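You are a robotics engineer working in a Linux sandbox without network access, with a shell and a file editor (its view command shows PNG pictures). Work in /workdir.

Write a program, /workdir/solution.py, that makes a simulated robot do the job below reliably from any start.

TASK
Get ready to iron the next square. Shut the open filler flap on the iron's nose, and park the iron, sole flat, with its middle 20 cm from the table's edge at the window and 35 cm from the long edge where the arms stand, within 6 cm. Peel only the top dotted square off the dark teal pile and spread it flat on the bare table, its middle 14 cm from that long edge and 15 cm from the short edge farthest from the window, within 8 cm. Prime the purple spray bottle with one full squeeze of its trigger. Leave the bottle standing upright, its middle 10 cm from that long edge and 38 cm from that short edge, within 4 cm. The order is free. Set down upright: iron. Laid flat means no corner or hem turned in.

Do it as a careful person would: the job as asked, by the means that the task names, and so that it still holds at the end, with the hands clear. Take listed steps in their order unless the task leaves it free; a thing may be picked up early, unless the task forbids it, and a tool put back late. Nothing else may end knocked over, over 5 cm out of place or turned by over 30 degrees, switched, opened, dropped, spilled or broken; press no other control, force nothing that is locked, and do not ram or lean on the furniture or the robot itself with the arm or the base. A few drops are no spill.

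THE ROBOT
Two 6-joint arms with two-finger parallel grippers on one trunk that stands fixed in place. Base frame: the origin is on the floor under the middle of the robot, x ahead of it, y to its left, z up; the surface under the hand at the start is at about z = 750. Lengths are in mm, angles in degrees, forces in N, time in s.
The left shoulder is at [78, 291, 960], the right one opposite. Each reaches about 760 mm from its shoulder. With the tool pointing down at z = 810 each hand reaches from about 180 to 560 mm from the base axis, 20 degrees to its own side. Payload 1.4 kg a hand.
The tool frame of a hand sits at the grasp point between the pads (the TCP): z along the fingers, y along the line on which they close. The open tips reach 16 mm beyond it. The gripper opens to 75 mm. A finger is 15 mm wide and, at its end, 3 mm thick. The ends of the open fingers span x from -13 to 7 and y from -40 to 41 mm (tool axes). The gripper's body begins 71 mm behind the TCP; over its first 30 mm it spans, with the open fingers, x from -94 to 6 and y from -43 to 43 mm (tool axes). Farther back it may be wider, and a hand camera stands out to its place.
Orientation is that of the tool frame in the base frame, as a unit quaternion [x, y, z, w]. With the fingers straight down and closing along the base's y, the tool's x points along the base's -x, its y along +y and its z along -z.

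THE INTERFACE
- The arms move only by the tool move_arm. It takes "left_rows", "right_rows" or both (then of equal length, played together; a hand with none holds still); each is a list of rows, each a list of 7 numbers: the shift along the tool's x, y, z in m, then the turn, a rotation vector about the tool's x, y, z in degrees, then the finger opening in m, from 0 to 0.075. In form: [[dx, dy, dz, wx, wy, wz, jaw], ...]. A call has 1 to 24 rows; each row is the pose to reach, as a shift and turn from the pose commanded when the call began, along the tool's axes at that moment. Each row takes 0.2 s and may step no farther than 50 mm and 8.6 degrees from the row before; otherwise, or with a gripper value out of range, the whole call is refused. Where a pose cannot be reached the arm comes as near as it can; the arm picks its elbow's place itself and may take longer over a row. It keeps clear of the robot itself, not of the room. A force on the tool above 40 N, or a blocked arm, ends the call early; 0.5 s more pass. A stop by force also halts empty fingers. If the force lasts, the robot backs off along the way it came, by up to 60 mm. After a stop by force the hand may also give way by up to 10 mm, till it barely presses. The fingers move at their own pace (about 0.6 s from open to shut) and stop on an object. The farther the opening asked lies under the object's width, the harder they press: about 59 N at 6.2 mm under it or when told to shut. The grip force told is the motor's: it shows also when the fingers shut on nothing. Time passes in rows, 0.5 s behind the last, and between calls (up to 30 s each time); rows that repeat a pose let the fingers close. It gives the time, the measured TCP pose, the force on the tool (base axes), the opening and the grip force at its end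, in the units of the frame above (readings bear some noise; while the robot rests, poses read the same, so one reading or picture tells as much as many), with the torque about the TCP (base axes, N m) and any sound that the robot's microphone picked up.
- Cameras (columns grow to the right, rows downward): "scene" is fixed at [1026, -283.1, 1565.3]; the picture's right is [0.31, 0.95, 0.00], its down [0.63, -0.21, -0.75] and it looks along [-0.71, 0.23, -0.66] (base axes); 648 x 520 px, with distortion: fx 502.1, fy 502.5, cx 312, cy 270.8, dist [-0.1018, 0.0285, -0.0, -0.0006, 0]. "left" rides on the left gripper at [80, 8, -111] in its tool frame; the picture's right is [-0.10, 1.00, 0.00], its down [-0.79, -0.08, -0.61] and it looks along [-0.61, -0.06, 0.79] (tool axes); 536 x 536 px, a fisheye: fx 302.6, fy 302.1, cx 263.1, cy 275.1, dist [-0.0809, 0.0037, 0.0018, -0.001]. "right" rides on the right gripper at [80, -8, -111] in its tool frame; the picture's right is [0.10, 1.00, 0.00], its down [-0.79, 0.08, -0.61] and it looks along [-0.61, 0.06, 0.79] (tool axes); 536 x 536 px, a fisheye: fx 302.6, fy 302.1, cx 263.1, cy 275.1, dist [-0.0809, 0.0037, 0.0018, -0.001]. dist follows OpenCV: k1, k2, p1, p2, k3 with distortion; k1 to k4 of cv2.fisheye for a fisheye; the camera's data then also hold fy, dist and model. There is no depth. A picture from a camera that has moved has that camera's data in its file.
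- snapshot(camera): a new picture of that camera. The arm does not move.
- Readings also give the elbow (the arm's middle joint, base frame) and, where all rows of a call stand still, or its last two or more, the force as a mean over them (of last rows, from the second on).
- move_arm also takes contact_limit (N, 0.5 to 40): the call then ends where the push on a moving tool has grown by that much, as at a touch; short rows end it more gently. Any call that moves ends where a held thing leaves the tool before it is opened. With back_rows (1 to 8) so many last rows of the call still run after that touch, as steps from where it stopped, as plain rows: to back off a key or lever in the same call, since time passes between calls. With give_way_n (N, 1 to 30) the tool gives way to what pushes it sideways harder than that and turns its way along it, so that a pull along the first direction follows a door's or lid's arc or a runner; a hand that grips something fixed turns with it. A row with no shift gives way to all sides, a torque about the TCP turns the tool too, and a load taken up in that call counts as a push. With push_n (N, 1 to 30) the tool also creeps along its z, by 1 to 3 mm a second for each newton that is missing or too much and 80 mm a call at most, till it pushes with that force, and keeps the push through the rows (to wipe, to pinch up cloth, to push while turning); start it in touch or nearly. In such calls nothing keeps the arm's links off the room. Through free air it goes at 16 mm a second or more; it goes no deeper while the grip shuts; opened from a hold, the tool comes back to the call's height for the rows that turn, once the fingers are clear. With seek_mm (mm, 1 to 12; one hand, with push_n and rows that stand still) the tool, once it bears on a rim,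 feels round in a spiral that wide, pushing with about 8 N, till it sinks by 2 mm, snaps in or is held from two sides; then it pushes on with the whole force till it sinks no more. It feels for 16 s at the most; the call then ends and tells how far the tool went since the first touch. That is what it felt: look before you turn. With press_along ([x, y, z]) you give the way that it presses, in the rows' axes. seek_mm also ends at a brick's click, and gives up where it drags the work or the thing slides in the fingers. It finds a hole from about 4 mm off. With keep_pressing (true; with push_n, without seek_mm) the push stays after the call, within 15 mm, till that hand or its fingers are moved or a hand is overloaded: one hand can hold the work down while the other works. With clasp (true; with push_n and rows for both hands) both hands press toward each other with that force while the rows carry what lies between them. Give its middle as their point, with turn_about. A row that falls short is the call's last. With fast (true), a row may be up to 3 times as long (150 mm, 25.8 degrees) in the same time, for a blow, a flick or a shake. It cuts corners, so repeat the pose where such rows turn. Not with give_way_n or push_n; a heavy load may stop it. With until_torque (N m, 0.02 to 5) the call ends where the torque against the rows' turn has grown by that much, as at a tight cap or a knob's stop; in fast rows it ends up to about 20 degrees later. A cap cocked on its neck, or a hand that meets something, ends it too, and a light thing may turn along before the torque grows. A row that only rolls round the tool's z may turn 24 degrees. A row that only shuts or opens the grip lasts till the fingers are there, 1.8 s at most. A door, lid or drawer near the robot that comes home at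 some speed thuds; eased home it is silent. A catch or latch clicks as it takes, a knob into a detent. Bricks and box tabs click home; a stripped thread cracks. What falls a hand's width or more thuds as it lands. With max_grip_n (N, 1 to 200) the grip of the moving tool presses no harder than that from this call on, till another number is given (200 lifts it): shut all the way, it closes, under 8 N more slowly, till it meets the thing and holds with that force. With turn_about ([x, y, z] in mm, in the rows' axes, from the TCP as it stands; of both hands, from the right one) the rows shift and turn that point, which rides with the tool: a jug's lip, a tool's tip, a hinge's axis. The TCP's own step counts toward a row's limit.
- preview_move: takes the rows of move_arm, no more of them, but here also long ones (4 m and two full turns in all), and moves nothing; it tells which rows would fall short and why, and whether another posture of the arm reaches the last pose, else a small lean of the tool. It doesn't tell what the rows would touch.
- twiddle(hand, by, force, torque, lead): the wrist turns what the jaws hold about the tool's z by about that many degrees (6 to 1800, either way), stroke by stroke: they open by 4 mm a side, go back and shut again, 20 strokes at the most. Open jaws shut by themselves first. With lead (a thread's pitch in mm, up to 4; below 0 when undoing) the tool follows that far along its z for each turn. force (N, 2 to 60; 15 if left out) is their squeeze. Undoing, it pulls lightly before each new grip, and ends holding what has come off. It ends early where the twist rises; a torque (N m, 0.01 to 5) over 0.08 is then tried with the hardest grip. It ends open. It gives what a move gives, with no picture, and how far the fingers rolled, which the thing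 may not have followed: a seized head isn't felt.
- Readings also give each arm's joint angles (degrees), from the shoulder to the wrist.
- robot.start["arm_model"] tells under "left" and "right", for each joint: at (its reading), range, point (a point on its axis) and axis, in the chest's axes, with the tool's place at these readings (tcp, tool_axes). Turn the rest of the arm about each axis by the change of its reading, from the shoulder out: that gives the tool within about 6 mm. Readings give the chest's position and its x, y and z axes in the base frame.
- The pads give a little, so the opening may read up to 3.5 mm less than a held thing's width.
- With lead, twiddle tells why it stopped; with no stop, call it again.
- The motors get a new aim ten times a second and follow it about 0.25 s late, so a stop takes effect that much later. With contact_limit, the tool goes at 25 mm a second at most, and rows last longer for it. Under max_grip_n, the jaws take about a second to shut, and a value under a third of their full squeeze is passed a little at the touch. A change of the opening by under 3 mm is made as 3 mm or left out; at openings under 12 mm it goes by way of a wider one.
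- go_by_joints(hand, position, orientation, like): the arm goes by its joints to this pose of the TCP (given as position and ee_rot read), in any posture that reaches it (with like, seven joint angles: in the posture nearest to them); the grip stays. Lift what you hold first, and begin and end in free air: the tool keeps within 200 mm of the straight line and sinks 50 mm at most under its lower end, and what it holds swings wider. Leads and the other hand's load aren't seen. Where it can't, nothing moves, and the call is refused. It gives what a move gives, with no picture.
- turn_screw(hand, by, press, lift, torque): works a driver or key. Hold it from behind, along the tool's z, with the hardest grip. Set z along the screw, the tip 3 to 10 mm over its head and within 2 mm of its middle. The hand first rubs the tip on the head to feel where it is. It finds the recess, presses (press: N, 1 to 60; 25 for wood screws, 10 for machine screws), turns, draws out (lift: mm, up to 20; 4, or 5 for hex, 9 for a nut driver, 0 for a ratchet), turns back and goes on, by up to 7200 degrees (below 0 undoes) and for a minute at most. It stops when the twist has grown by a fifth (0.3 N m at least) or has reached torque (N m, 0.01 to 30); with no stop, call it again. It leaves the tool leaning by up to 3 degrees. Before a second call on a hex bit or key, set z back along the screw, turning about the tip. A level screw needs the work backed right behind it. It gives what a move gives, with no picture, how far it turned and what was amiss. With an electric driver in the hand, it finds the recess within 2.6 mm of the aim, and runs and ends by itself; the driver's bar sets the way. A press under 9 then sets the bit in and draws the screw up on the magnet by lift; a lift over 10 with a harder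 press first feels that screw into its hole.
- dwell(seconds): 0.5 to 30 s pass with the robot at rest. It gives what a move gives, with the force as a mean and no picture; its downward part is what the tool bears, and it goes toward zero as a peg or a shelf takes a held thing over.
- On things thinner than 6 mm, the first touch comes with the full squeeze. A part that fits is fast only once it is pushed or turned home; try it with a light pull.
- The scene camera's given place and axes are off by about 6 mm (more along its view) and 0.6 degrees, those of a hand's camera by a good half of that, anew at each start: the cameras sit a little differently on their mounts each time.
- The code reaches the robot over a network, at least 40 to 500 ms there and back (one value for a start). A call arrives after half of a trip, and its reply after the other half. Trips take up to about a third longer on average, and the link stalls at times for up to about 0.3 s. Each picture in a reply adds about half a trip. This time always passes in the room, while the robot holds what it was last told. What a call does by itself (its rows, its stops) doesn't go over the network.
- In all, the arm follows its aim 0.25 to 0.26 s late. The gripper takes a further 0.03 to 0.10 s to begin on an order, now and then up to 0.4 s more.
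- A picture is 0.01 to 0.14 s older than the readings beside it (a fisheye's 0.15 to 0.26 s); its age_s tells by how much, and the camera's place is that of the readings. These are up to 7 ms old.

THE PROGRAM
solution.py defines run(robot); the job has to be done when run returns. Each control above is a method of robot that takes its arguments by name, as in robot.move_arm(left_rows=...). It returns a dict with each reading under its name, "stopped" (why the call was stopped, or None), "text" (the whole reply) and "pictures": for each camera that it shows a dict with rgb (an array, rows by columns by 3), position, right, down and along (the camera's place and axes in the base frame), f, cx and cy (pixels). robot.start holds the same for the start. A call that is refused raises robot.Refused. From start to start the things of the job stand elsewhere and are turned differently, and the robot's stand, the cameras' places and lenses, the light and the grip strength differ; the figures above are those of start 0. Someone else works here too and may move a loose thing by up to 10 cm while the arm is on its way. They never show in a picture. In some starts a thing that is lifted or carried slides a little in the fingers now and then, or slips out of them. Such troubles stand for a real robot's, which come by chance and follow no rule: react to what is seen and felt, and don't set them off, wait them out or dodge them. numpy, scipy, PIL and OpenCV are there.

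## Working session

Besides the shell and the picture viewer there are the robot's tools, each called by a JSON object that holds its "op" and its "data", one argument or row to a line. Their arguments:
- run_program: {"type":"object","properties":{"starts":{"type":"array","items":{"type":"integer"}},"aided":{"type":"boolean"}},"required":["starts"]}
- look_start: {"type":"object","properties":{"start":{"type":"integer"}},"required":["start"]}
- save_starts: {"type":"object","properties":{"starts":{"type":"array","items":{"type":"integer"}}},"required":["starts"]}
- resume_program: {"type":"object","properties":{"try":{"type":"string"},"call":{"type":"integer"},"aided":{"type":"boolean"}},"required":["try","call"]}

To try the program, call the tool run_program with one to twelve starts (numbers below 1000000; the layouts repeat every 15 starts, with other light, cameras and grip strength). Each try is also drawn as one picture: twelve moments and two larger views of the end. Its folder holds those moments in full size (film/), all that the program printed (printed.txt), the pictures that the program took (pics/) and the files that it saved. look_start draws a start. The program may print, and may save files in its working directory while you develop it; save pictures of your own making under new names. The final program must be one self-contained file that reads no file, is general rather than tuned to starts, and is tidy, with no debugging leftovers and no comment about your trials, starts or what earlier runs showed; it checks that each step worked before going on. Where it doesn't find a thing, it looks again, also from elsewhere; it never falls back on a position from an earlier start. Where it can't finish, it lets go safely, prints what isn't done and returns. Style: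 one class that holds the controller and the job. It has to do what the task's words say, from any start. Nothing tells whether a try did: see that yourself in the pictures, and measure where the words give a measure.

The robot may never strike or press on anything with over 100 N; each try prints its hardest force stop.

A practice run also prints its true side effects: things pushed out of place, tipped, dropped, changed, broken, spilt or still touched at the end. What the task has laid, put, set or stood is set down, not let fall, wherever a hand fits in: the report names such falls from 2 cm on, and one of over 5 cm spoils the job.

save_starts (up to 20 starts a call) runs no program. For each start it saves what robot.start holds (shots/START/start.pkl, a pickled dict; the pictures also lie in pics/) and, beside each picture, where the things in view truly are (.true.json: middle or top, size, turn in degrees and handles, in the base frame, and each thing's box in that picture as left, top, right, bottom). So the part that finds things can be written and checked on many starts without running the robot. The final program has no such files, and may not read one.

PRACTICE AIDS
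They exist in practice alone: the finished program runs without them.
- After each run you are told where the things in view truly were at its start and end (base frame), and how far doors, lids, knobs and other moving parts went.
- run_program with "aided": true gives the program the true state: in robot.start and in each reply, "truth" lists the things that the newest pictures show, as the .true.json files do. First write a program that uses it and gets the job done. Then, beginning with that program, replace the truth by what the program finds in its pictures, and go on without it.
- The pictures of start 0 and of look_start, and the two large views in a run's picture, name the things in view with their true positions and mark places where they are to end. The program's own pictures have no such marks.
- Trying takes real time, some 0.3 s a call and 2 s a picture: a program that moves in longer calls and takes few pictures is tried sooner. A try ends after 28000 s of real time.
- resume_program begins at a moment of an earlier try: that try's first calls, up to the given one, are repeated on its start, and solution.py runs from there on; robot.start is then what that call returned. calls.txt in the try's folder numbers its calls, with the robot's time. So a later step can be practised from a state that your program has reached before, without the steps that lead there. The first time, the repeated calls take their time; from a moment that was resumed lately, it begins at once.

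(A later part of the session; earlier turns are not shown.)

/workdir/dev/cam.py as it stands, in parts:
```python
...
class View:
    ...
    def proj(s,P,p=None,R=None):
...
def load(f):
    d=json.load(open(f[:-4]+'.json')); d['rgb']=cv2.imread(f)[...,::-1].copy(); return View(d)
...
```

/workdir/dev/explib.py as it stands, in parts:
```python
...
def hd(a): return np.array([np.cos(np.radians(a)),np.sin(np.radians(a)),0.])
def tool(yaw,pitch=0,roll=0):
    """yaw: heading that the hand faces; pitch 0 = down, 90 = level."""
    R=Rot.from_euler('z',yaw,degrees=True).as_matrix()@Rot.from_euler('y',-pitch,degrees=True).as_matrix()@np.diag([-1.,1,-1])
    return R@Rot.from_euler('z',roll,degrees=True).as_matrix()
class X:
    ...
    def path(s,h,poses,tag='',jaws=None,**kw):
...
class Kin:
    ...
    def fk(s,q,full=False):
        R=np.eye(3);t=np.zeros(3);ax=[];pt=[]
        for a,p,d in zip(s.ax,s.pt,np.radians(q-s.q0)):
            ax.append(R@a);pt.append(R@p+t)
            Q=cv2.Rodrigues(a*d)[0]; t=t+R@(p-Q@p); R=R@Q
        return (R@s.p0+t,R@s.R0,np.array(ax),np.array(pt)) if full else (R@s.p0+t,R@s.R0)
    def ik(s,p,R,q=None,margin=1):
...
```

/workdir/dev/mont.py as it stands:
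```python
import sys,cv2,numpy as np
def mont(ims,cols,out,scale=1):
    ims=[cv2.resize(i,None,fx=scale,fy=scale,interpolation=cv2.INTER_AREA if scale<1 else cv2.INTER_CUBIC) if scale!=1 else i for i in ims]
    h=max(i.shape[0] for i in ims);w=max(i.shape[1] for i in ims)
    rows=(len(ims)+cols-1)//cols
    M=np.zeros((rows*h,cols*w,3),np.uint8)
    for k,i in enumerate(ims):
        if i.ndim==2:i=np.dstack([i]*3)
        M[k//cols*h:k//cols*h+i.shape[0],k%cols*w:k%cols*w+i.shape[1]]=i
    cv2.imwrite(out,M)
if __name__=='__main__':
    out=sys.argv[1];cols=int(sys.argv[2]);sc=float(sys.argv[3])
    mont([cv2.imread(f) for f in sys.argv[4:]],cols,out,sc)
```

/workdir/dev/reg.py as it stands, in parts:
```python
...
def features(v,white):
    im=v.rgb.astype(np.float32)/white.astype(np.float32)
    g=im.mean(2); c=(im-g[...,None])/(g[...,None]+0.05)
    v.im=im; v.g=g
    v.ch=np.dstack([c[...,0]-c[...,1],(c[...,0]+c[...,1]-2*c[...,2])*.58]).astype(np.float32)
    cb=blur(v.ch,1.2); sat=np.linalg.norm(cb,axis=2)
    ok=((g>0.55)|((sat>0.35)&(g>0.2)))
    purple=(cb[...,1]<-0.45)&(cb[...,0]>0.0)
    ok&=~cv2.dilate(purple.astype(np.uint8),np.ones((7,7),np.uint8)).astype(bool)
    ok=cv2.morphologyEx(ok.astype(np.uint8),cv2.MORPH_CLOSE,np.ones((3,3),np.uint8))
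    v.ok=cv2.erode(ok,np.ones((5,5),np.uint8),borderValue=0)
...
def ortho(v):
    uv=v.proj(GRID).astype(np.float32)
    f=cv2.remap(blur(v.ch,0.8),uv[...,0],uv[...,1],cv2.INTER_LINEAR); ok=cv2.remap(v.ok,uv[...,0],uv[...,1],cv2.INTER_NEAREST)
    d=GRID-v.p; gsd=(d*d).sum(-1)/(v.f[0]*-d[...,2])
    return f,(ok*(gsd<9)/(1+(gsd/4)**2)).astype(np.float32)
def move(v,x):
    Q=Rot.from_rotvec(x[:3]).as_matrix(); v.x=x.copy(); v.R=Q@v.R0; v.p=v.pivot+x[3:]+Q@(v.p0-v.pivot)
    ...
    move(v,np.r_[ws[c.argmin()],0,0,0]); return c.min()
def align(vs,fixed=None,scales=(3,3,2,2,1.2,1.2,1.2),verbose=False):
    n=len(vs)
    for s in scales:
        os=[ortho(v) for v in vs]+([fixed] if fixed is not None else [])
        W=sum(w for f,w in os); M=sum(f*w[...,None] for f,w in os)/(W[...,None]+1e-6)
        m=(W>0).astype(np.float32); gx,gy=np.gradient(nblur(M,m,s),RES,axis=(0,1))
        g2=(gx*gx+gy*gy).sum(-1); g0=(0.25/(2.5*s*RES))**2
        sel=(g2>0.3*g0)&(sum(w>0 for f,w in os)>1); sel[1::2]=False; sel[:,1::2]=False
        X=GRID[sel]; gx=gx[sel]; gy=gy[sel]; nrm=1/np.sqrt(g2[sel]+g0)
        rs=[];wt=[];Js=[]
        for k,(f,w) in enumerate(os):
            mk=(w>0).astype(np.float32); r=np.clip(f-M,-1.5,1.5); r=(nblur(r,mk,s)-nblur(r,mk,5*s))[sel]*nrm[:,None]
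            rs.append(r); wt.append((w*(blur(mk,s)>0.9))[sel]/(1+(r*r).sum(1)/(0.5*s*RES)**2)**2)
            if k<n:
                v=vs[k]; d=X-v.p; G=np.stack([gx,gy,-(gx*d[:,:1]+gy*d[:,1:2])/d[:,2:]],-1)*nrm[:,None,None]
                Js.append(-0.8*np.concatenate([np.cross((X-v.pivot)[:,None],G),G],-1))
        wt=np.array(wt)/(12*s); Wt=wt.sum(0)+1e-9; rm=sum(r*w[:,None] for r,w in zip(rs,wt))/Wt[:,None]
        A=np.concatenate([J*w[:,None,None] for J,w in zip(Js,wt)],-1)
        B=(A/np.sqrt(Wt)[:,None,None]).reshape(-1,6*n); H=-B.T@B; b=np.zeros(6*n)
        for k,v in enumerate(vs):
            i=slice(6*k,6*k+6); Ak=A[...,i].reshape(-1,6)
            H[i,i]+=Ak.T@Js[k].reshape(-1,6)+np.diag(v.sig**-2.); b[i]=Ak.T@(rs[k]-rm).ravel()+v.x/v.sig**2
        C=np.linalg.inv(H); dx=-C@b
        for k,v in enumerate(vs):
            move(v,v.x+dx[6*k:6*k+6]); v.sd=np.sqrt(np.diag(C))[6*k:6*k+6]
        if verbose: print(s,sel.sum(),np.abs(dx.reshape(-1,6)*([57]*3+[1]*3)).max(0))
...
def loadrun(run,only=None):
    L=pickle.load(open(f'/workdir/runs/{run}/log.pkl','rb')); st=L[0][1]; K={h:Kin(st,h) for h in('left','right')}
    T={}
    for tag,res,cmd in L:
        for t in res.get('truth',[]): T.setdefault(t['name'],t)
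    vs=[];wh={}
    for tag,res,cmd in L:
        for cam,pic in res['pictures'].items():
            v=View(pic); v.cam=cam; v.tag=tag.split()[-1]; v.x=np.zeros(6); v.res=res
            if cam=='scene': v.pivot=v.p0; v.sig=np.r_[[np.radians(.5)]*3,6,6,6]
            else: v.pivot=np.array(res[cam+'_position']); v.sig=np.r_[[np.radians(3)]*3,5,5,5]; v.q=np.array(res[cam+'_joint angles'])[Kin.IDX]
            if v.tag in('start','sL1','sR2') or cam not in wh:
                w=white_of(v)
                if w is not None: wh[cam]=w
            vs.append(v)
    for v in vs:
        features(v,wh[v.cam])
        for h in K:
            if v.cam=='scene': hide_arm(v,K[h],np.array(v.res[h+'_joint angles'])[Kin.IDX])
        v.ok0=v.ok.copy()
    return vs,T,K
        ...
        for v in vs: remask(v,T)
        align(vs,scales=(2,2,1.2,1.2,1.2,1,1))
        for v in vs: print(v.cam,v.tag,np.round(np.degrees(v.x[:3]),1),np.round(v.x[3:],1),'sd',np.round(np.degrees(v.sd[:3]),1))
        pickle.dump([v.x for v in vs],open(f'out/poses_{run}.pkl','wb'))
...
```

View /workdir/out/m1.png

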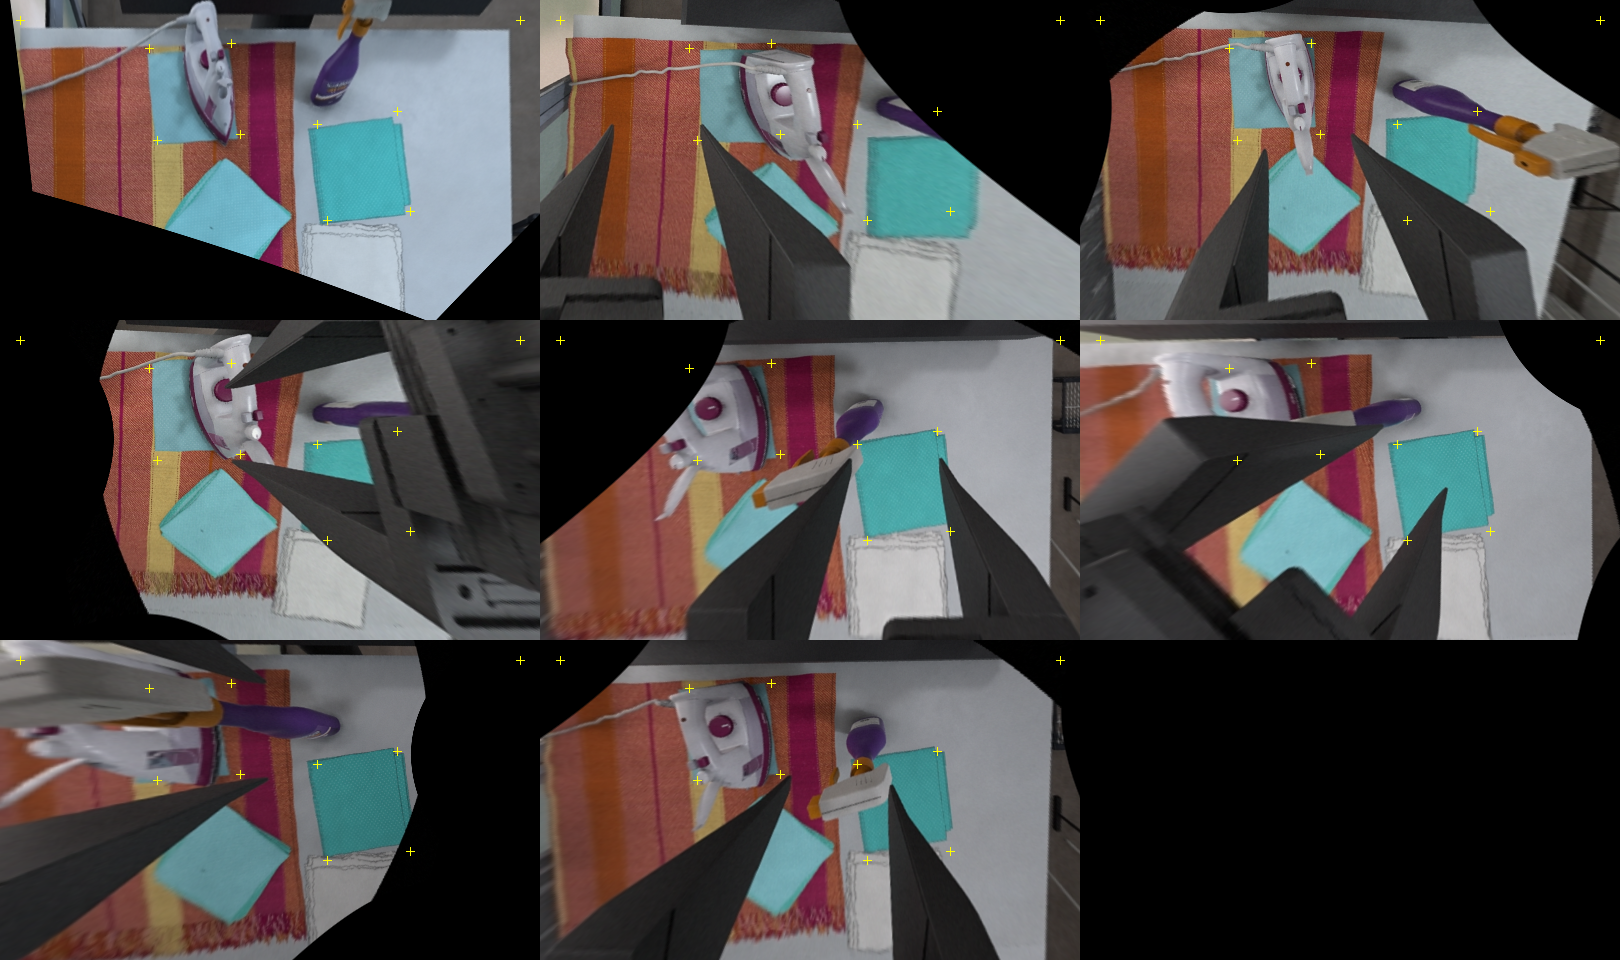

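```bash
cd /workdir; python3 - <<'E'
import re
s=open('dev/reg.py').read()
s=s.replace("""    for tag,res,cmd in L:
        for cam,pic in res['pictures'].items():""","""    cur={}
    for tag,res,cmd in L:
        cur=res={**cur,**res}
        for cam,pic in res['pictures'].items():""")
open('dev/reg.py','w').write(s)
import pickle
L=pickle.load(open('runs/005_start0/log.pkl','rb'))
print([ (t,list(r.keys())) for t,r,c in L if t.startswith('snap')][0], [r['text'] for t,r,c in L if t.startswith('snap')][0])
E
python3 dev/reg.py 005_start0 &&  python3 dev/mont.py out/m1.png 1 2 out/map_005_start0.png
```

```text
('snap sL1', ['stopped', 'text', 'taken', 'truth', 'pictures']) taken
11.92443323135376
scene start [ 0.5  0.4 -0. ] [ 2.4 -2.6  1.4] sd [0.1 0.1 0.2]
right start [-3.  -3.   3.4] [-4.1 -8.4 -4.1] sd [0.1 0.1 0.2]
left start [ 1.6 -1.7 -1.2] [-2.6 -0.3 -2.1] sd [0.1 0.1 0.2]
left sL1 [ 2.1  0.3 -0.7] [-6.1 -1.5  0.1] sd [0.1 0.1 0.2]
right sR1 [-3.2 -3.1  3.1] [-4.9 -7.8 -3.8] sd [0.1 0.1 0.2]
right sR2 [ 0.4 -4.9  2.9] [-2.8  6.4  1.6] sd [0.1 0.1 0.2]
right i1 [-0.2 -4.9  3.2] [-1.3  4.  -0.5] sd [0.1 0.1 0.2]
right i2 [-0.2 -4.8  3.3] [-2.2  4.5 -0.7] sd [0.1 0.1 0.2]
right i3 [-0.  -4.9  3.2] [-0.8  2.6 -1.6] sd [0.1 0.1 0.2]
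right i4 [-0.2 -4.9  3.1] [-0.7  2.9 -0.7] sd [0.1 0.1 0.2]
right i5 [ 1.1 -4.4  3.4] [4.9 0.4 1.6] sd [0.2 0.1 0.2]
right i6 [ 1.1 -4.7  3.3] [5.3 3.2 1.8] sd [0.1 0.2 0.2]
right sR3 [-3.1 -3.2  3.4] [-3.5 -6.3 -3.7] sd [0.1 0.1 0.2]
left sL2 [ 1.8 -1.4 -0.6] [-2.7 -0.6 -2.1] sd [0.1 0.1 0.2]
left b1 [ 1.6 -2.  -0.7] [-0.2  1.1 -2.5] sd [0.1 0.1 0.2]
left b2 [ 1.6 -2.1 -0.8] [ 4.9  2.2 -2.2] sd [0.1 0.1 0.2]
left b3 [ 1.6 -2.1 -0.9] [ 1.8  1.2 -3.1] sd [0.1 0.1 0.2]
left b4 [ 2.  -2.1 -0.5] [ 1.7  0.6 -3.6] sd [0.1 0.1 0.2]
left b5 [ 2.  -1.8 -0.1] [ 2.8  0.9 -6.3] sd [0.2 0.1 0.2]
left b6 [ 1.8 -1.9  0.1] [ 4.  -0.6 -6.3] sd [0.2 0.1 0.3]
left b7 [ 2.5 -1.9 -0.6] [ 3.5 -1.2 -5.4] sd [0.1 0.1 0.2]
left b8 [ 2.6 -1.7 -0.5] [ 4.9  1.6 -1.9] sd [0.2 0.2 0.3]
left b9 [ 2.2 -1.5 -0.9] [ 0.7  0.8 -2.6] sd [0.1 0.1 0.2]
left sL3 [ 2.   0.2 -0.9] [-5.9 -2.  -0.1] sd [0.1 0.1 0.2]
scene snap [ 0.5  0.4 -0. ] [ 2.5 -2.6  1.3] sd [0.1 0.1 0.2]
```

```bash
cd /workdir; python3 dev/reg.py 005_start1 005_start4 005_start13 > out/reg.txt; cat > dev/t2.py <<'E'
from reg import *
for run in ['005_start0','005_start1','005_start4','005_start13']:
    vs,T,K=loadrun(run); xs=pickle.load(open(f'out/poses_{run}.pkl','rb'))
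    for h in('left','right'):
        V=[(v,x) for v,x in zip(vs,xs) if v.cam==h]
        for name,use in (('joints',range(6)),('joints+cam',range(12)),('joints+cam+base',range(18))):
            A=[];b=[]
            for v,x in V:
                p,R,ax,pt=K[h].fk(v.q,True)
                J=np.r_[np.degrees(ax.T)*np.pi/180, np.cross(ax,v.pivot-pt).T*np.pi/180]
                Jc=np.zeros((6,6)); Jc[:3,:3]=R; Jc[3:,:3]=np.cross(R.T,v.pivot-v.p0).T*np.pi/180; Jc[3:,3:]=R
                Jb=np.zeros((6,6)); Jb[:3,:3]=np.eye(3); Jb[3:,:3]=np.cross(np.eye(3),v.pivot-pt[0]).T*np.pi/180; Jb[3:,3:]=np.eye(3)
                A.append(np.c_[J,Jc,Jb][:,list(use)]); b.append(np.r_[np.degrees(x[:3]),x[3:]])
            A=np.array(A);b=np.array(b); w=1/np.array([.2,.2,.2,1,1,1]); sg=np.array([3]*6+[.3]*3+[3]*3+[.3]*3+[3]*3)[list(use)]
            Aw=(A*w[:,None]).reshape(-1,len(sg)); c=np.linalg.solve(Aw.T@Aw+np.diag(sg**-2.),Aw.T@(b*w).ravel())
            r=b-A@c; print(run,h,name,'rms',np.sqrt((r**2).mean(0)),'\n     ',np.round(c,1)) if name!='joints' else print(run,h,name,'rms',np.sqrt((r**2).mean(0)))
E
python3 dev/t2.py; python3 dev/mont.py out/m1.png 2 1.5 out/map_005_start*.png
```

```text
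005_start0 left joints rms [0.3 0.2 0.2 3.6 2.3 1.7]
005_start0 left joints+cam rms [0.3 0.2 0.2 2.2 1.7 1.7] 
      [ 1.1 -0.5 -0.4 -0.2  2.3 -0.2 -0.   0.5  0.   3.9 -0.2  4.6]
005_start0 left joints+cam+base rms [0.1 0.1 0.1 0.5 0.6 0.9] 
      [ 0.3 -0.7  0.6 -0.4  2.  -0.9  0.3  0.3 -0.   3.6  1.7  2.   0.4 -0.6 -0.   1.7 -5.8 -1.3]
005_start0 right joints rms [0.3 0.3 0.1 4.  4.7 3.1]
005_start0 right joints+cam rms [0.2 0.3 0.1 2.7 3.8 2.7] 
      [ 1.  -2.6  2.2 -3.7  1.1 -2.2  0.2 -0.3 -0.1  7.2  1.2  3.4]
005_start0 right joints+cam+base rms [0.1 0.2 0.1 0.7 0.6 0.7] 
      [  0.8  -0.4   0.2  -3.6   1.7  -2.5   0.2  -0.4  -0.1   5.2   2.2   1.3   0.6  -0.3   0.  -10.7   1.6  -1.4]
005_start1 left joints rms [0.1 0.2 0.2 1.4 1.8 0.8]
005_start1 left joints+cam rms [0.1 0.2 0.1 0.7 1.7 0.7] 
      [-0.6  0.4 -0.5  0.8 -1.   1.1 -0.1  0.2 -0.   0.8  1.3  0.9]
005_start1 left joints+cam+base rms [0.1 0.1 0.1 0.4 0.9 0.8] 
      [-0.5 -0.3  0.2  1.  -1.3  1.3 -0.1  0.1 -0.   1.4  0.5  0.7  0.3 -0.1  0.   4.7  2.2 -1.4]
005_start1 right joints rms [0.3 0.3 0.2 1.2 2.2 1.8]
005_start1 right joints+cam rms [0.3 0.2 0.2 1.  1.7 1.8] 
      [ 0.2 -1.5  2.5 -2.8  0.9  3.   0.1  0.2  0.1 -0.6 -2.1  0.1]
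005_start1 right joints+cam+base rms [0.1 0.1 0.2 0.4 0.8 0.8] 
      [ 0.5 -0.1  0.8 -1.9  1.2  3.2  0.2  0.2  0.1 -1.  -1.2  1.   0.5 -0.7  0.  -3.2 -1.4 -2.2]
005_start4 left joints rms [0.3 0.2 0.3 1.5 2.8 2.2]
005_start4 left joints+cam rms [0.3 0.2 0.2 1.4 2.5 2.1] 
      [ 0.2  0.5 -0.6  1.9 -0.  -2.4 -0.1  0.2 -0.  -1.6  1.9  1.4]
005_start4 left joints+cam+base rms [0.3 0.1 0.2 0.9 1.4 0.9] 
      [-0.1 -0.3  0.6  1.9 -0.6 -2.5  0.   0.1 -0.  -1.6  2.6  1.2  0.6 -0.5  0.   5.7 -1.7  0. ]
005_start4 right joints rms [0.2 0.2 0.1 2.3 1.2 1.2]
005_start4 right joints+cam rms [0.1 0.1 0.1 1.  1.1 1.1] 
      [ 0.6 -0.2  0.2  0.1  1.  -1.5 -0.  -0.3 -0.  -0.6  0.4  6.3]
005_start4 right joints+cam+base rms [0.1 0.1 0.1 0.5 0.6 0.5] 
      [ 0.4  0.4 -0.4  0.3  1.1 -1.7 -0.  -0.2 -0.  -1.9  0.5  4.2  0.2 -0.3  0.  -2.6  1.  -3.2]
005_start13 left joints rms [0.2 0.2 0.2 1.3 3.3 2.2]
005_start13 left joints+cam rms [0.2 0.2 0.2 1.2 2.3 1.8] 
      [-0.2  0.9 -1.3  1.2 -1.  -1.  -0.   0.   0.1  3.6 -1.8 -2.3]
005_start13 left joints+cam+base rms [0.2 0.1 0.2 0.5 0.8 0.9] 
      [-0.6 -0.2  0.1  1.2 -1.5 -1.2  0.1 -0.1  0.1  4.1 -1.5 -2.9  0.6 -0.3  0.   7.  -1.6 -0.9]
005_start13 right joints rms [0.4 0.4 0.2 1.8 2.  1.1]
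005_start13 right joints+cam rms [0.3 0.2 0.2 1.6 1.4 1.2] 
      [-0.4  0.2 -0.7  0.3 -1.2 -0.8  0.4 -0.4 -0.   2.7  0.7  3.7]
005_start13 right joints+cam+base rms [0.1 0.2 0.2 1.3 0.7 0.9] 
      [-0.1  0.2 -0.3  0.5 -1.2 -0.6  0.5 -0.3 -0.   3.2  1.1  1.2  0.2 -0.7 -0.   4.3 -1.3 -4.4]
```

View /workdir/out/m1.png

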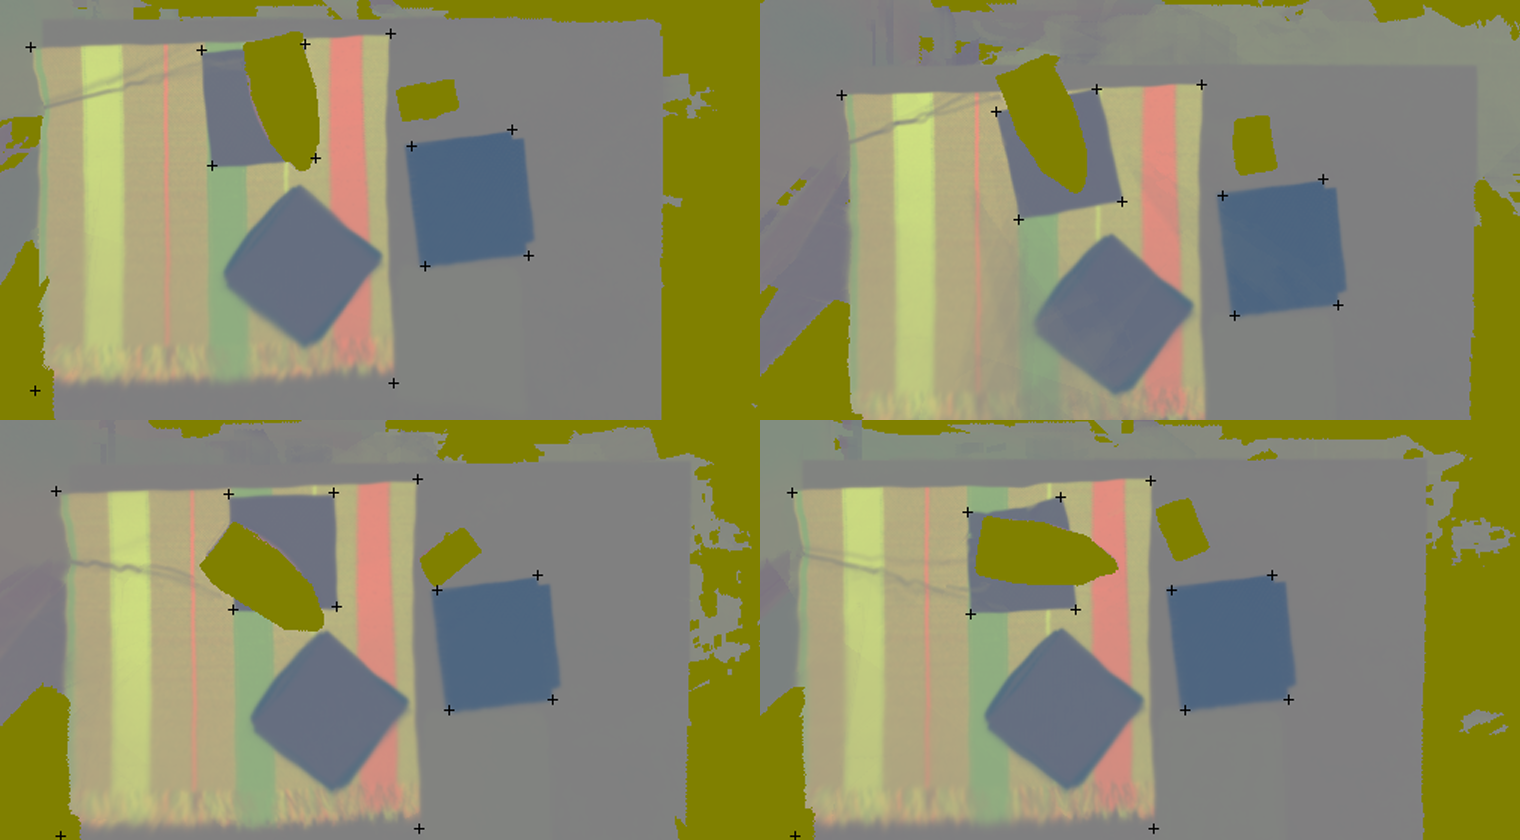

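```bash
cd /workdir
python3 - <<'E'
s=open('dev/reg.py').read()
s=s.replace("def align(vs,fixed=None,scales=(3,3,2,2,1.2,1.2,1.2),verbose=False):\n    n=len(vs)\n","""def design(v,K):
    p,R,ax,pt=K[v.cam].fk(v.q,True)
    A=np.zeros((6,24)); o=12*(v.cam=='right')
    A[:,o:o+6]=np.r_[ax.T,np.cross(ax,v.pivot-pt).T]
    A[:3,o+6:o+9]=R; A[3:,o+6:o+9]=np.cross(R.T,v.pivot-v.p0).T; A[3:,o+9:o+12]=R
    return A
SG=np.tile(np.r_[np.radians([.7,.8,.8,2.2,2.2,2.2,.25,.25,.25]),2.5,2.5,2.5],2)
def prior(vs,K):
    A=np.concatenate([design(v,K) if v.cam!='scene' else np.zeros((6,24)) for v in vs])
    C=A*SG**2@A.T+np.diag(np.tile(np.r_[[np.radians(.12)]*3,.8,.8,.8],len(vs))**2)
    sc=np.array([v.cam=='scene' for v in vs],float)
    C+=np.kron(np.outer(sc,sc),np.diag(np.r_[[np.radians(.45)]*3,5,5,5]**2))
    return A,np.linalg.inv(C)
def align(vs,fixed=None,scales=(3,3,2,2,1.2,1.2,1.2),verbose=False,P=None):
    n=len(vs)
    if P is None: P=np.diag(np.concatenate([v.sig for v in vs])**-2.)
""")
s=s.replace("+np.diag(v.sig**-2.); b[i]=Ak.T@(rs[k]-rm).ravel()+v.x/v.sig**2","; b[i]=Ak.T@(rs[k]-rm).ravel()")
s=s.replace("        C=np.linalg.inv(H); dx=-C@b","        C=np.linalg.inv(H+P); dx=-C@(b+P@np.concatenate([v.x for v in vs]))")
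s=s.replace("""        align(vs,scales=(2,2,1.2,1.2,1.2,1,1))
        for v in vs: print(v.cam,v.tag,np.round(np.degrees(v.x[:3]),1),np.round(v.x[3:],1),'sd',np.round(np.degrees(v.sd[:3]),1))""","""        A,P=prior(vs,K)
        align(vs,scales=(2,2,1.2,1.2,1.2,1,1),P=P)
        x=np.concatenate([v.x for v in vs]); th=SG**2*(A.T@P@x); r=(x-A@th).reshape(-1,6)[[v.cam!='scene' for v in vs]]
        print(np.round(th.reshape(2,12)*([57.3]*9+[1]*3),1),'res',np.sqrt((r**2).mean(0))*([57.3]*3+[1]*3),'scene',vs[0].x*([57.3]*3+[1]*3))""")
s=s.replace("    ok=cv2.morphologyEx(ok.astype","""    import os
    if os.environ.get('PALE','1')=='1':
        pale=cv2.morphologyEx(((cb[...,0]<-0.15)&(cb[...,0]>-0.55)).astype(np.uint8),cv2.MORPH_OPEN,np.ones((7,7),np.uint8))
        ok&=~cv2.dilate(pale,np.ones((9,9),np.uint8)).astype(bool)
    ok=cv2.morphologyEx(ok.astype""")
open('dev/reg.py','w').write(s)
E
PALE=0 python3 dev/reg.py 005_start0 005_start1 005_start4 005_start13;  PALE=1 python3 dev/reg.py 005_start0 005_start1 005_start4 005_start13
```

```text
12.430332899093628
[[-0.7 -0.4  0.  -0.3  2.2 -0.8  0.2  0.2 -0.   4.6  1.5 -0.7]
 [ 2.1 -0.3 -0.6 -3.3  1.3 -2.5  0.1 -0.3 -0.1  6.1  1.7 -0.4]] res [0.1 0.1 0.1 0.4 0.5 0.7] scene [ 0.6  0.3  1.2 19.7 16.1 11.2]
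12.031710624694824
[[-0.9 -0.1  0.2  0.8 -1.1  1.3 -0.2  0.1 -0.   2.   0.5  0.9]
 [ 0.6 -0.5  0.7 -1.7  1.1  2.8  0.1 -0.1  0.1  1.8 -1.1  1.5]] res [0.1 0.1 0.1 0.4 0.6 0.5] scene [ 0.   0.   0.5 -3.6  7.5  2.7]
12.090304851531982
[[-0.9 -0.3  0.1  2.4 -0.3 -2.6 -0.1 -0.  -0.  -0.9  1.6  0.7]
 [ 1.3  0.1 -0.1  0.1  0.9 -1.7 -0.  -0.2 -0.  -0.9  0.5  4.5]] res [0.1 0.1 0.1 0.4 0.4 0.5] scene [ 0.1 -0.2  1.  12.7  0.7 13.7]
13.838343858718872
[[-0.7 -0.4  0.1  1.2 -1.  -1.2  0.1 -0.1  0.1  4.8 -2.1 -3.3]
 [ 0.1 -0.3  0.7 -0.4 -1.  -0.6  0.3 -0.5 -0.   4.9 -0.2 -2.2]] res [0.1 0.1 0.1 0.5 0.5 0.6] scene [-0.3 -0.4  0.2  3.8  5.5 -4.2]
12.058912992477417
[[-0.7 -0.7  0.3 -0.4  2.2 -0.8  0.3  0.3 -0.   4.3  1.9  0. ]
 [ 2.2 -0.3 -0.6 -3.2  1.4 -2.4  0.  -0.3 -0.1  5.6  1.  -0.9]] res [0.1 0.1 0.1 0.4 0.5 0.6] scene [ 0.6  0.   1.1 15.2 15.6 13.7]
11.547569990158081
[[-1.  -0.2  0.2  0.7 -1.1  1.4 -0.1  0.1 -0.   2.   0.6  1.3]
 [ 0.6 -0.5  0.6 -1.7  1.2  2.7  0.1 -0.2  0.1  1.8 -1.4  1.3]] res [0.1 0.1 0.1 0.4 0.5 0.4] scene [-0.1  0.1  0.5 -3.9  7.3  1.2]
12.415929555892944
[[-0.8  0.2 -0.3  2.6 -0.4 -2.6 -0.4 -0.2  0.   0.2 -0.4  0.5]
 [ 1.4  0.  -0.2  0.2  1.  -1.7 -0.1 -0.3 -0.  -0.6  0.5  4.8]] res [0.1 0.1 0.1 0.4 0.4 0.4] scene [ 0.1 -0.2  1.1 10.6  2.9 14.1]
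12.88805866241455
[[-0.8 -0.   0.1  1.2 -1.2 -1.5  0.   0.2  0.1  2.1 -3.2 -4. ]
 [ 0.4 -0.4  0.5 -0.2 -0.9 -0.5  0.3 -0.5 -0.   4.8 -0.5 -1.1]] res [0.1 0.1 0.1 0.5 0.4 0.6] scene [ -0.5  -0.4   0.3  -1.8   8.  -10. ]
```

```bash
cd /workdir; cat > dev/rect.py <<'E'
from reg import *
def getrun(run):
    vs,T,K=loadrun(run)
    for v,x in zip(vs,pickle.load(open(f'/workdir/out/poses_{run}.pkl','rb'))): move(v,x)
    return {v.cam[0]+v.tag if v.tag in('start','snap') else v.tag:v for v in vs},T
def plane(v,o,a,b,ra,rb,res=0.4,tick=20):
    A,B=np.meshgrid(np.arange(ra[0],ra[1],res),np.arange(rb[1],rb[0],-res))
    uv=v.proj(o+A[...,None]*a+B[...,None]*b).astype(np.float32)
    im=np.clip(cv2.remap(v.im,uv[...,0],uv[...,1],cv2.INTER_CUBIC)*200,0,255).astype(np.uint8)[...,::-1].copy()
    for x in range(int(np.ceil(ra[0]/tick))*tick,int(ra[1]),tick):
        cv2.putText(im,str(x),(int((x-ra[0])/res)-10,12),0,0.4,(0,255,0))
        for y in range(int(np.ceil(rb[0]/tick))*tick,int(rb[1]),tick):
            cv2.drawMarker(im,(int((x-ra[0])/res),int((rb[1]-y)/res)),(0,255,0),cv2.MARKER_CROSS,4)
    for y in range(int(np.ceil(rb[0]/tick))*tick,int(rb[1]),tick): cv2.putText(im,str(y),(0,int((rb[1]-y)/res)+4),0,0.4,(0,255,0))
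    return im
Z=np.array([0,0,1.])
E
cat > dev/t3.py <<'E'
from rect import *
ims=[]
V,T=getrun('005_start4'); c=np.r_[T['iron']['centre'][:2],0]; a=T['iron']['yaw']+180
ims.append(plane(V['i2'],c+Z*868,hd(a),hd(a+90),(-150,150),(-70,70)))
ims.append(plane(V['i1'],c+Z*868,hd(a),hd(a+90),(-150,150),(-70,70)))
ims.append(plane(V['i8'],c,hd(a),Z,(-150,150),(740,910)))
ims.append(plane(V['i7'],c,hd(a),Z,(-150,150),(740,910)))
V,T=getrun('005_start13'); c=np.r_[T['iron']['centre'][:2],0]; a=T['iron']['yaw']+180
ims.append(plane(V['i8'],c,hd(a),Z,(-150,150),(740,910)))
ims.append(plane(V['i2'],c+Z*770,hd(a),hd(a+90),(-150,150),(-80,80)))
mont(ims,2,'out/m1.png')
E
python3 dev/t3.py
```

```text
(no output)
```

View /workdir/out/m1.png

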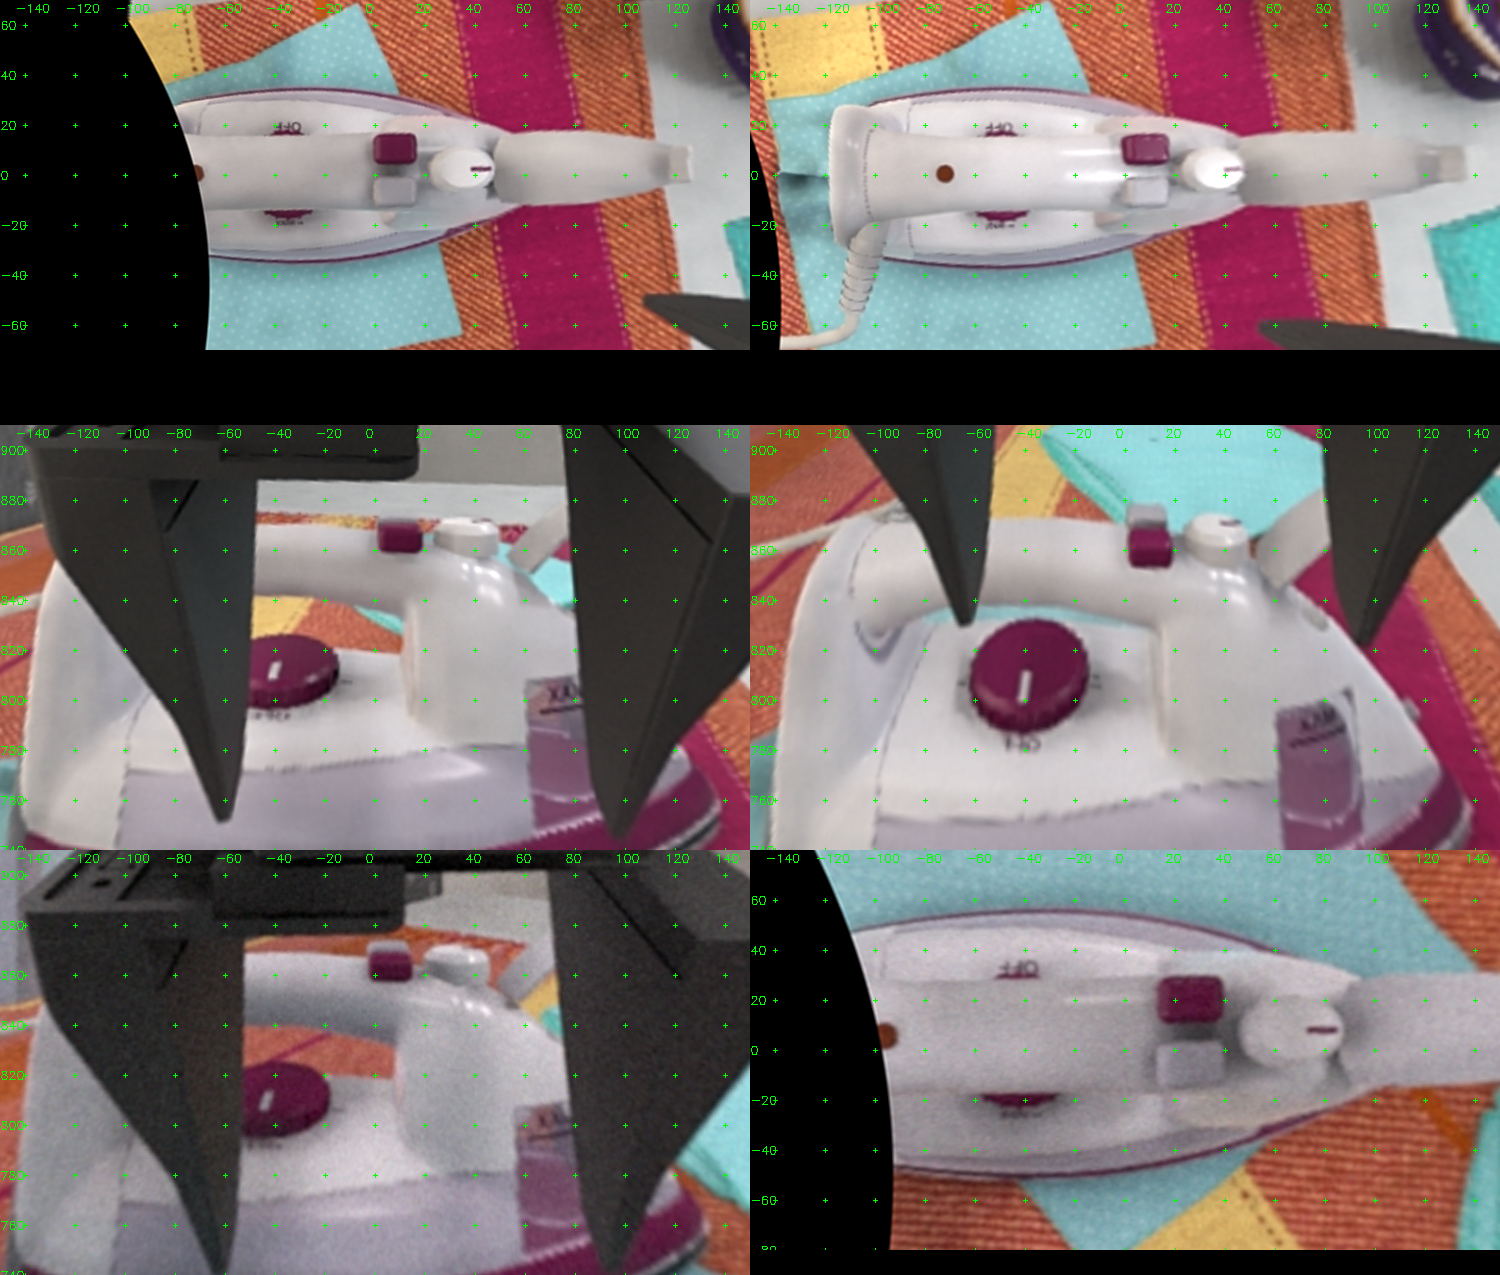

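```bash
cd /workdir
cat > dev/t3.py <<'E'
from rect import *
ims=[]
for run,tags in (('005_start1',['b7','b8','b5']),('005_start4',['b5','b6']),('005_start13',['b8']),('005_start0',['lstart'])):
    V,T=getrun(run); c=np.r_[T['small spray bottle']['centre'][:2],0]; a=T['small spray bottle']['yaw']+180
    for t in tags[:3]:
        if t!='lstart': ims.append(plane(V[t],c,hd(a),Z,(-65,65),(740,990),0.4,10 if 0 else 20))
mont(ims,6,'out/m1.png'); ims=[]
for run,tags in (('005_start1',['b2','b3']),('005_start0',['b2','b1']),('005_start13',['b2','b3'])):
    V,T=getrun(run); c=np.r_[T['small spray bottle']['centre'][:2],0]; a=T['small spray bottle']['yaw']+180
    for t in tags: ims.append(plane(V[t],c+Z*970,hd(a),hd(a+90),(-80,80),(-50,50),0.3))
mont(ims,3,'out/m2.png')
E
python3 dev/t3.py
```

```text
(no output)
```

View /workdir/out/m1.png

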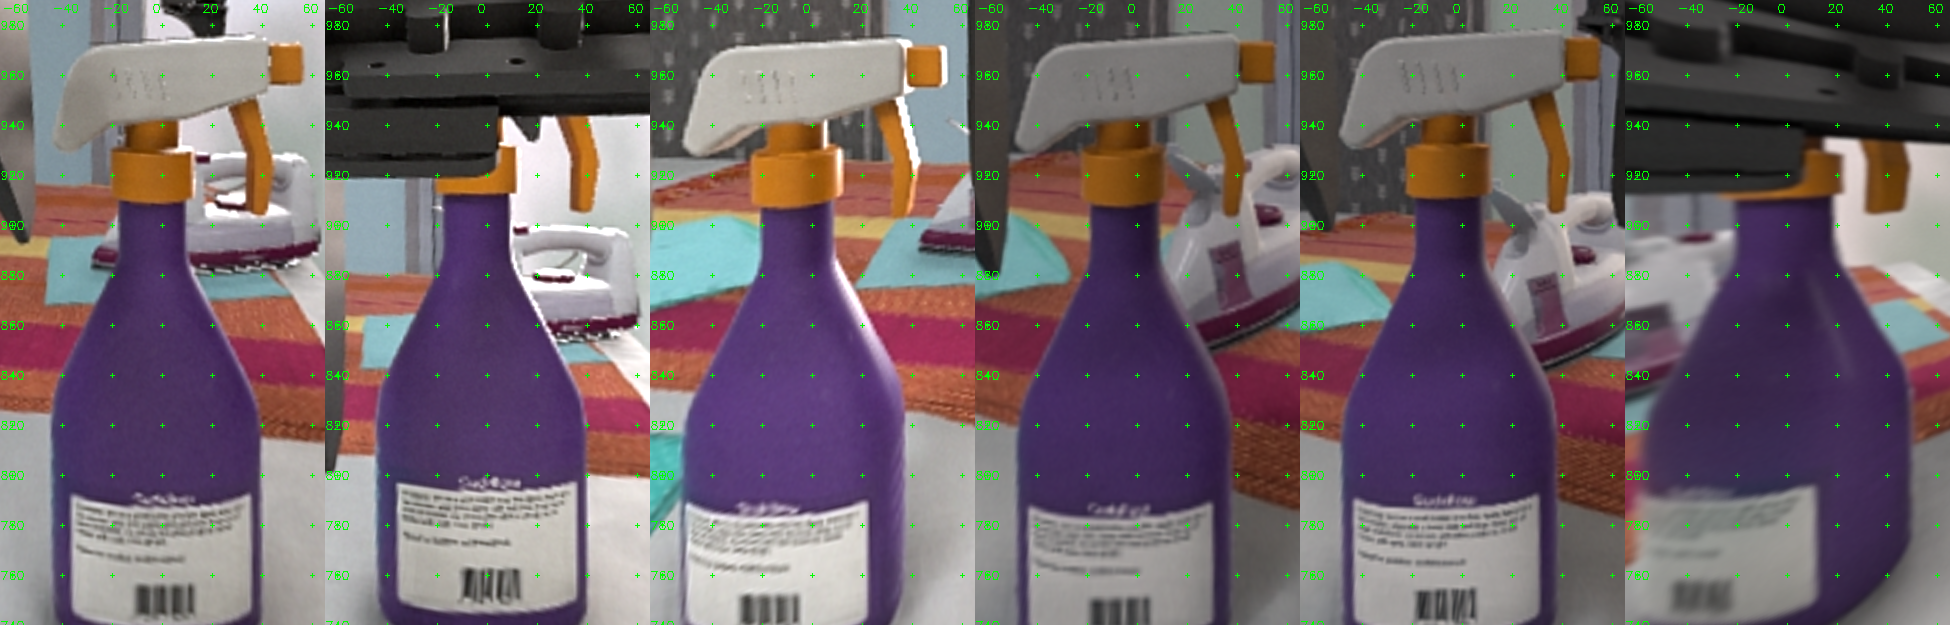

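View /workdir/out/m2.png

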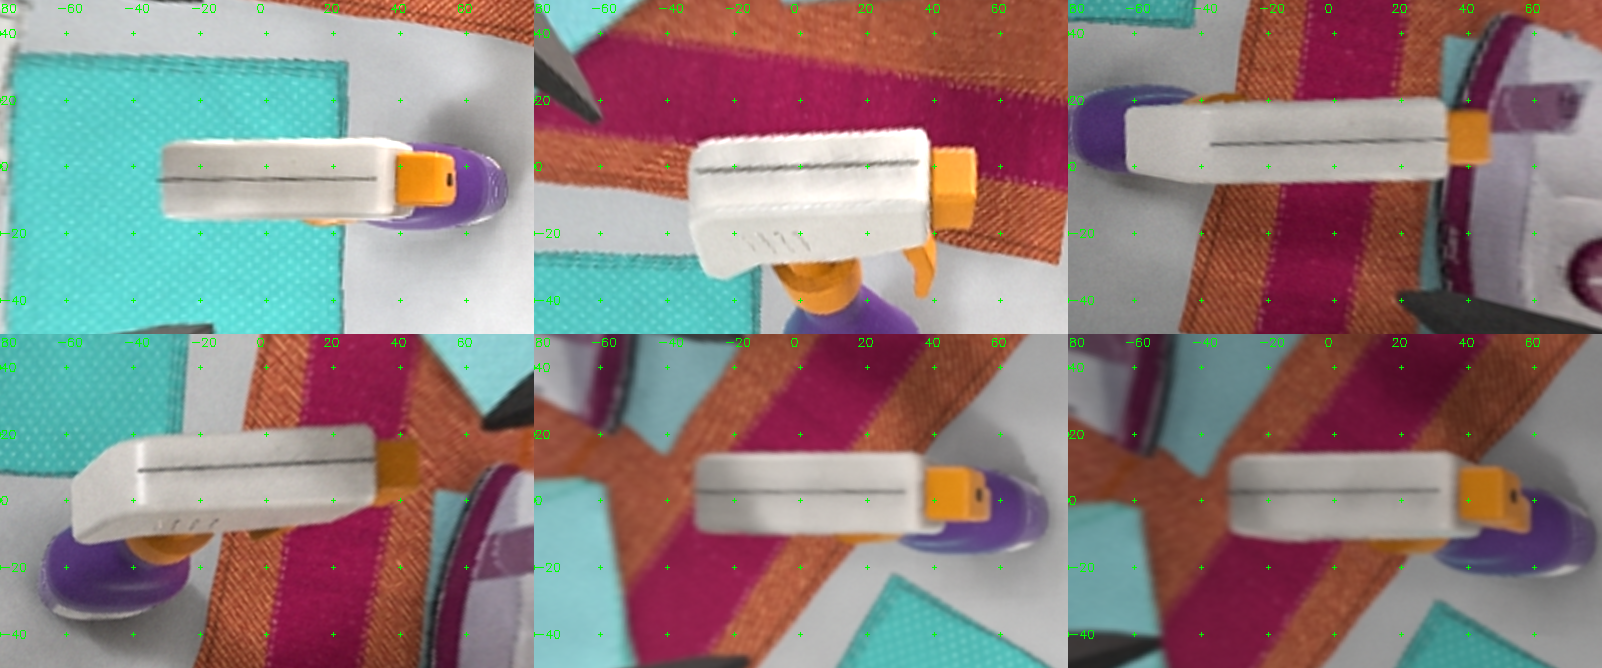

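```bash
cd /workdir
cat > dev/reach.py <<'E'
import sys; sys.path.insert(0,'dev')
from explib import *
d=pickle.load(open('shots/0/start.pkl','rb'))
for h,hs in(('left',range(-120,31,15)),('right',range(30,121,15))):
  K=Kin(d,h)
  for pitch in (55,65,75,85):
    out=[]
    for a in hs:
        n=0
        for g in [(250,170),(350,170),(250,270),(350,270),(300,220)]:
            R=tool(a,pitch); p=np.array([*g,916.]); ok=True; q=None
            for back in (90,0):
                best=min((K.ik(p-back*R[:,2],R,q0,margin=5) for q0 in ([q] if q is not None else [None,[0,0,130,0,90,0],[0,0,120,40,40,-80],[60,30,100,-40,90,0]])),key=lambda r:r[1]); q=best[0]; ok&=best[1]<1
            n+=ok
        out.append(f'{a}:{n}')
    print(h,pitch,' '.join(out))
E
python3 dev/reach.py; cat > dev/t3.py <<'E'
from rect import *
V,T=getrun('005_start4')
v=V['sL2']; w=V['sL1']
ims=[np.clip(x.im*200,0,255).astype(np.uint8)[...,::-1] for x in (V['sL1'],V['sL2'],V['sR2'])]
s=V['sstart']
for z in (870,):
  o=s.ortho(-200,300,-550,550,2,z=z)[...,::-1].copy()
mont(ims,3,'out/m1.png')
# platform corners from two scene views
A=load('shots/9/pics/000_scene.png');B=load('shots/2/pics/000_scene.png');C=load('shots/3/pics/000_scene.png')
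def tri(obs):
    H=np.zeros((3,3));b=np.zeros(3)
    for v,uv in obs:
        d=v.ray(np.array(uv,float)); M=np.eye(3)-np.outer(d,d); H+=M;b+=M@v.p
    return np.linalg.solve(H,b)
D=load('shots/1/pics/000_scene.png');E=load('shots/0/pics/000_scene.png')
print(tri([(D,(1131-648,301)),(E,(472,213))]),tri([(D,(1131-648,321)),(E,(471,229))]),tri([(D,(866-648,167)),(E,(121,285))]))
E
python3 dev/t3.py
```

```text
left 55 -120:0 -105:0 -90:1 -75:3 -60:4 -45:4 -30:4 -15:5 0:4 15:4 30:3
left 65 -120:0 -105:0 -90:0 -75:1 -60:4 -45:3 -30:3 -15:3 0:3 15:3 30:2
left 75 -120:0 -105:0 -90:0 -75:0 -60:1 -45:2 -30:0 -15:0 0:1 15:1 30:1
left 85 -120:0 -105:0 -90:0 -75:0 -60:0 -45:0 -30:0 -15:0 0:0 15:0 30:0
right 55 30:5 45:5 60:5 75:5 90:5 105:5 120:4
right 65 30:5 45:5 60:5 75:5 90:5 105:5 120:4
right 75 30:5 45:5 60:5 75:5 90:5 105:5 120:5
right 85 30:5 45:5 60:5 75:5 90:5 105:5 120:4
[163.6 423.8 843.5] [162.9 432.3 794.2] [ 159.7 -432.6  840.8]
```

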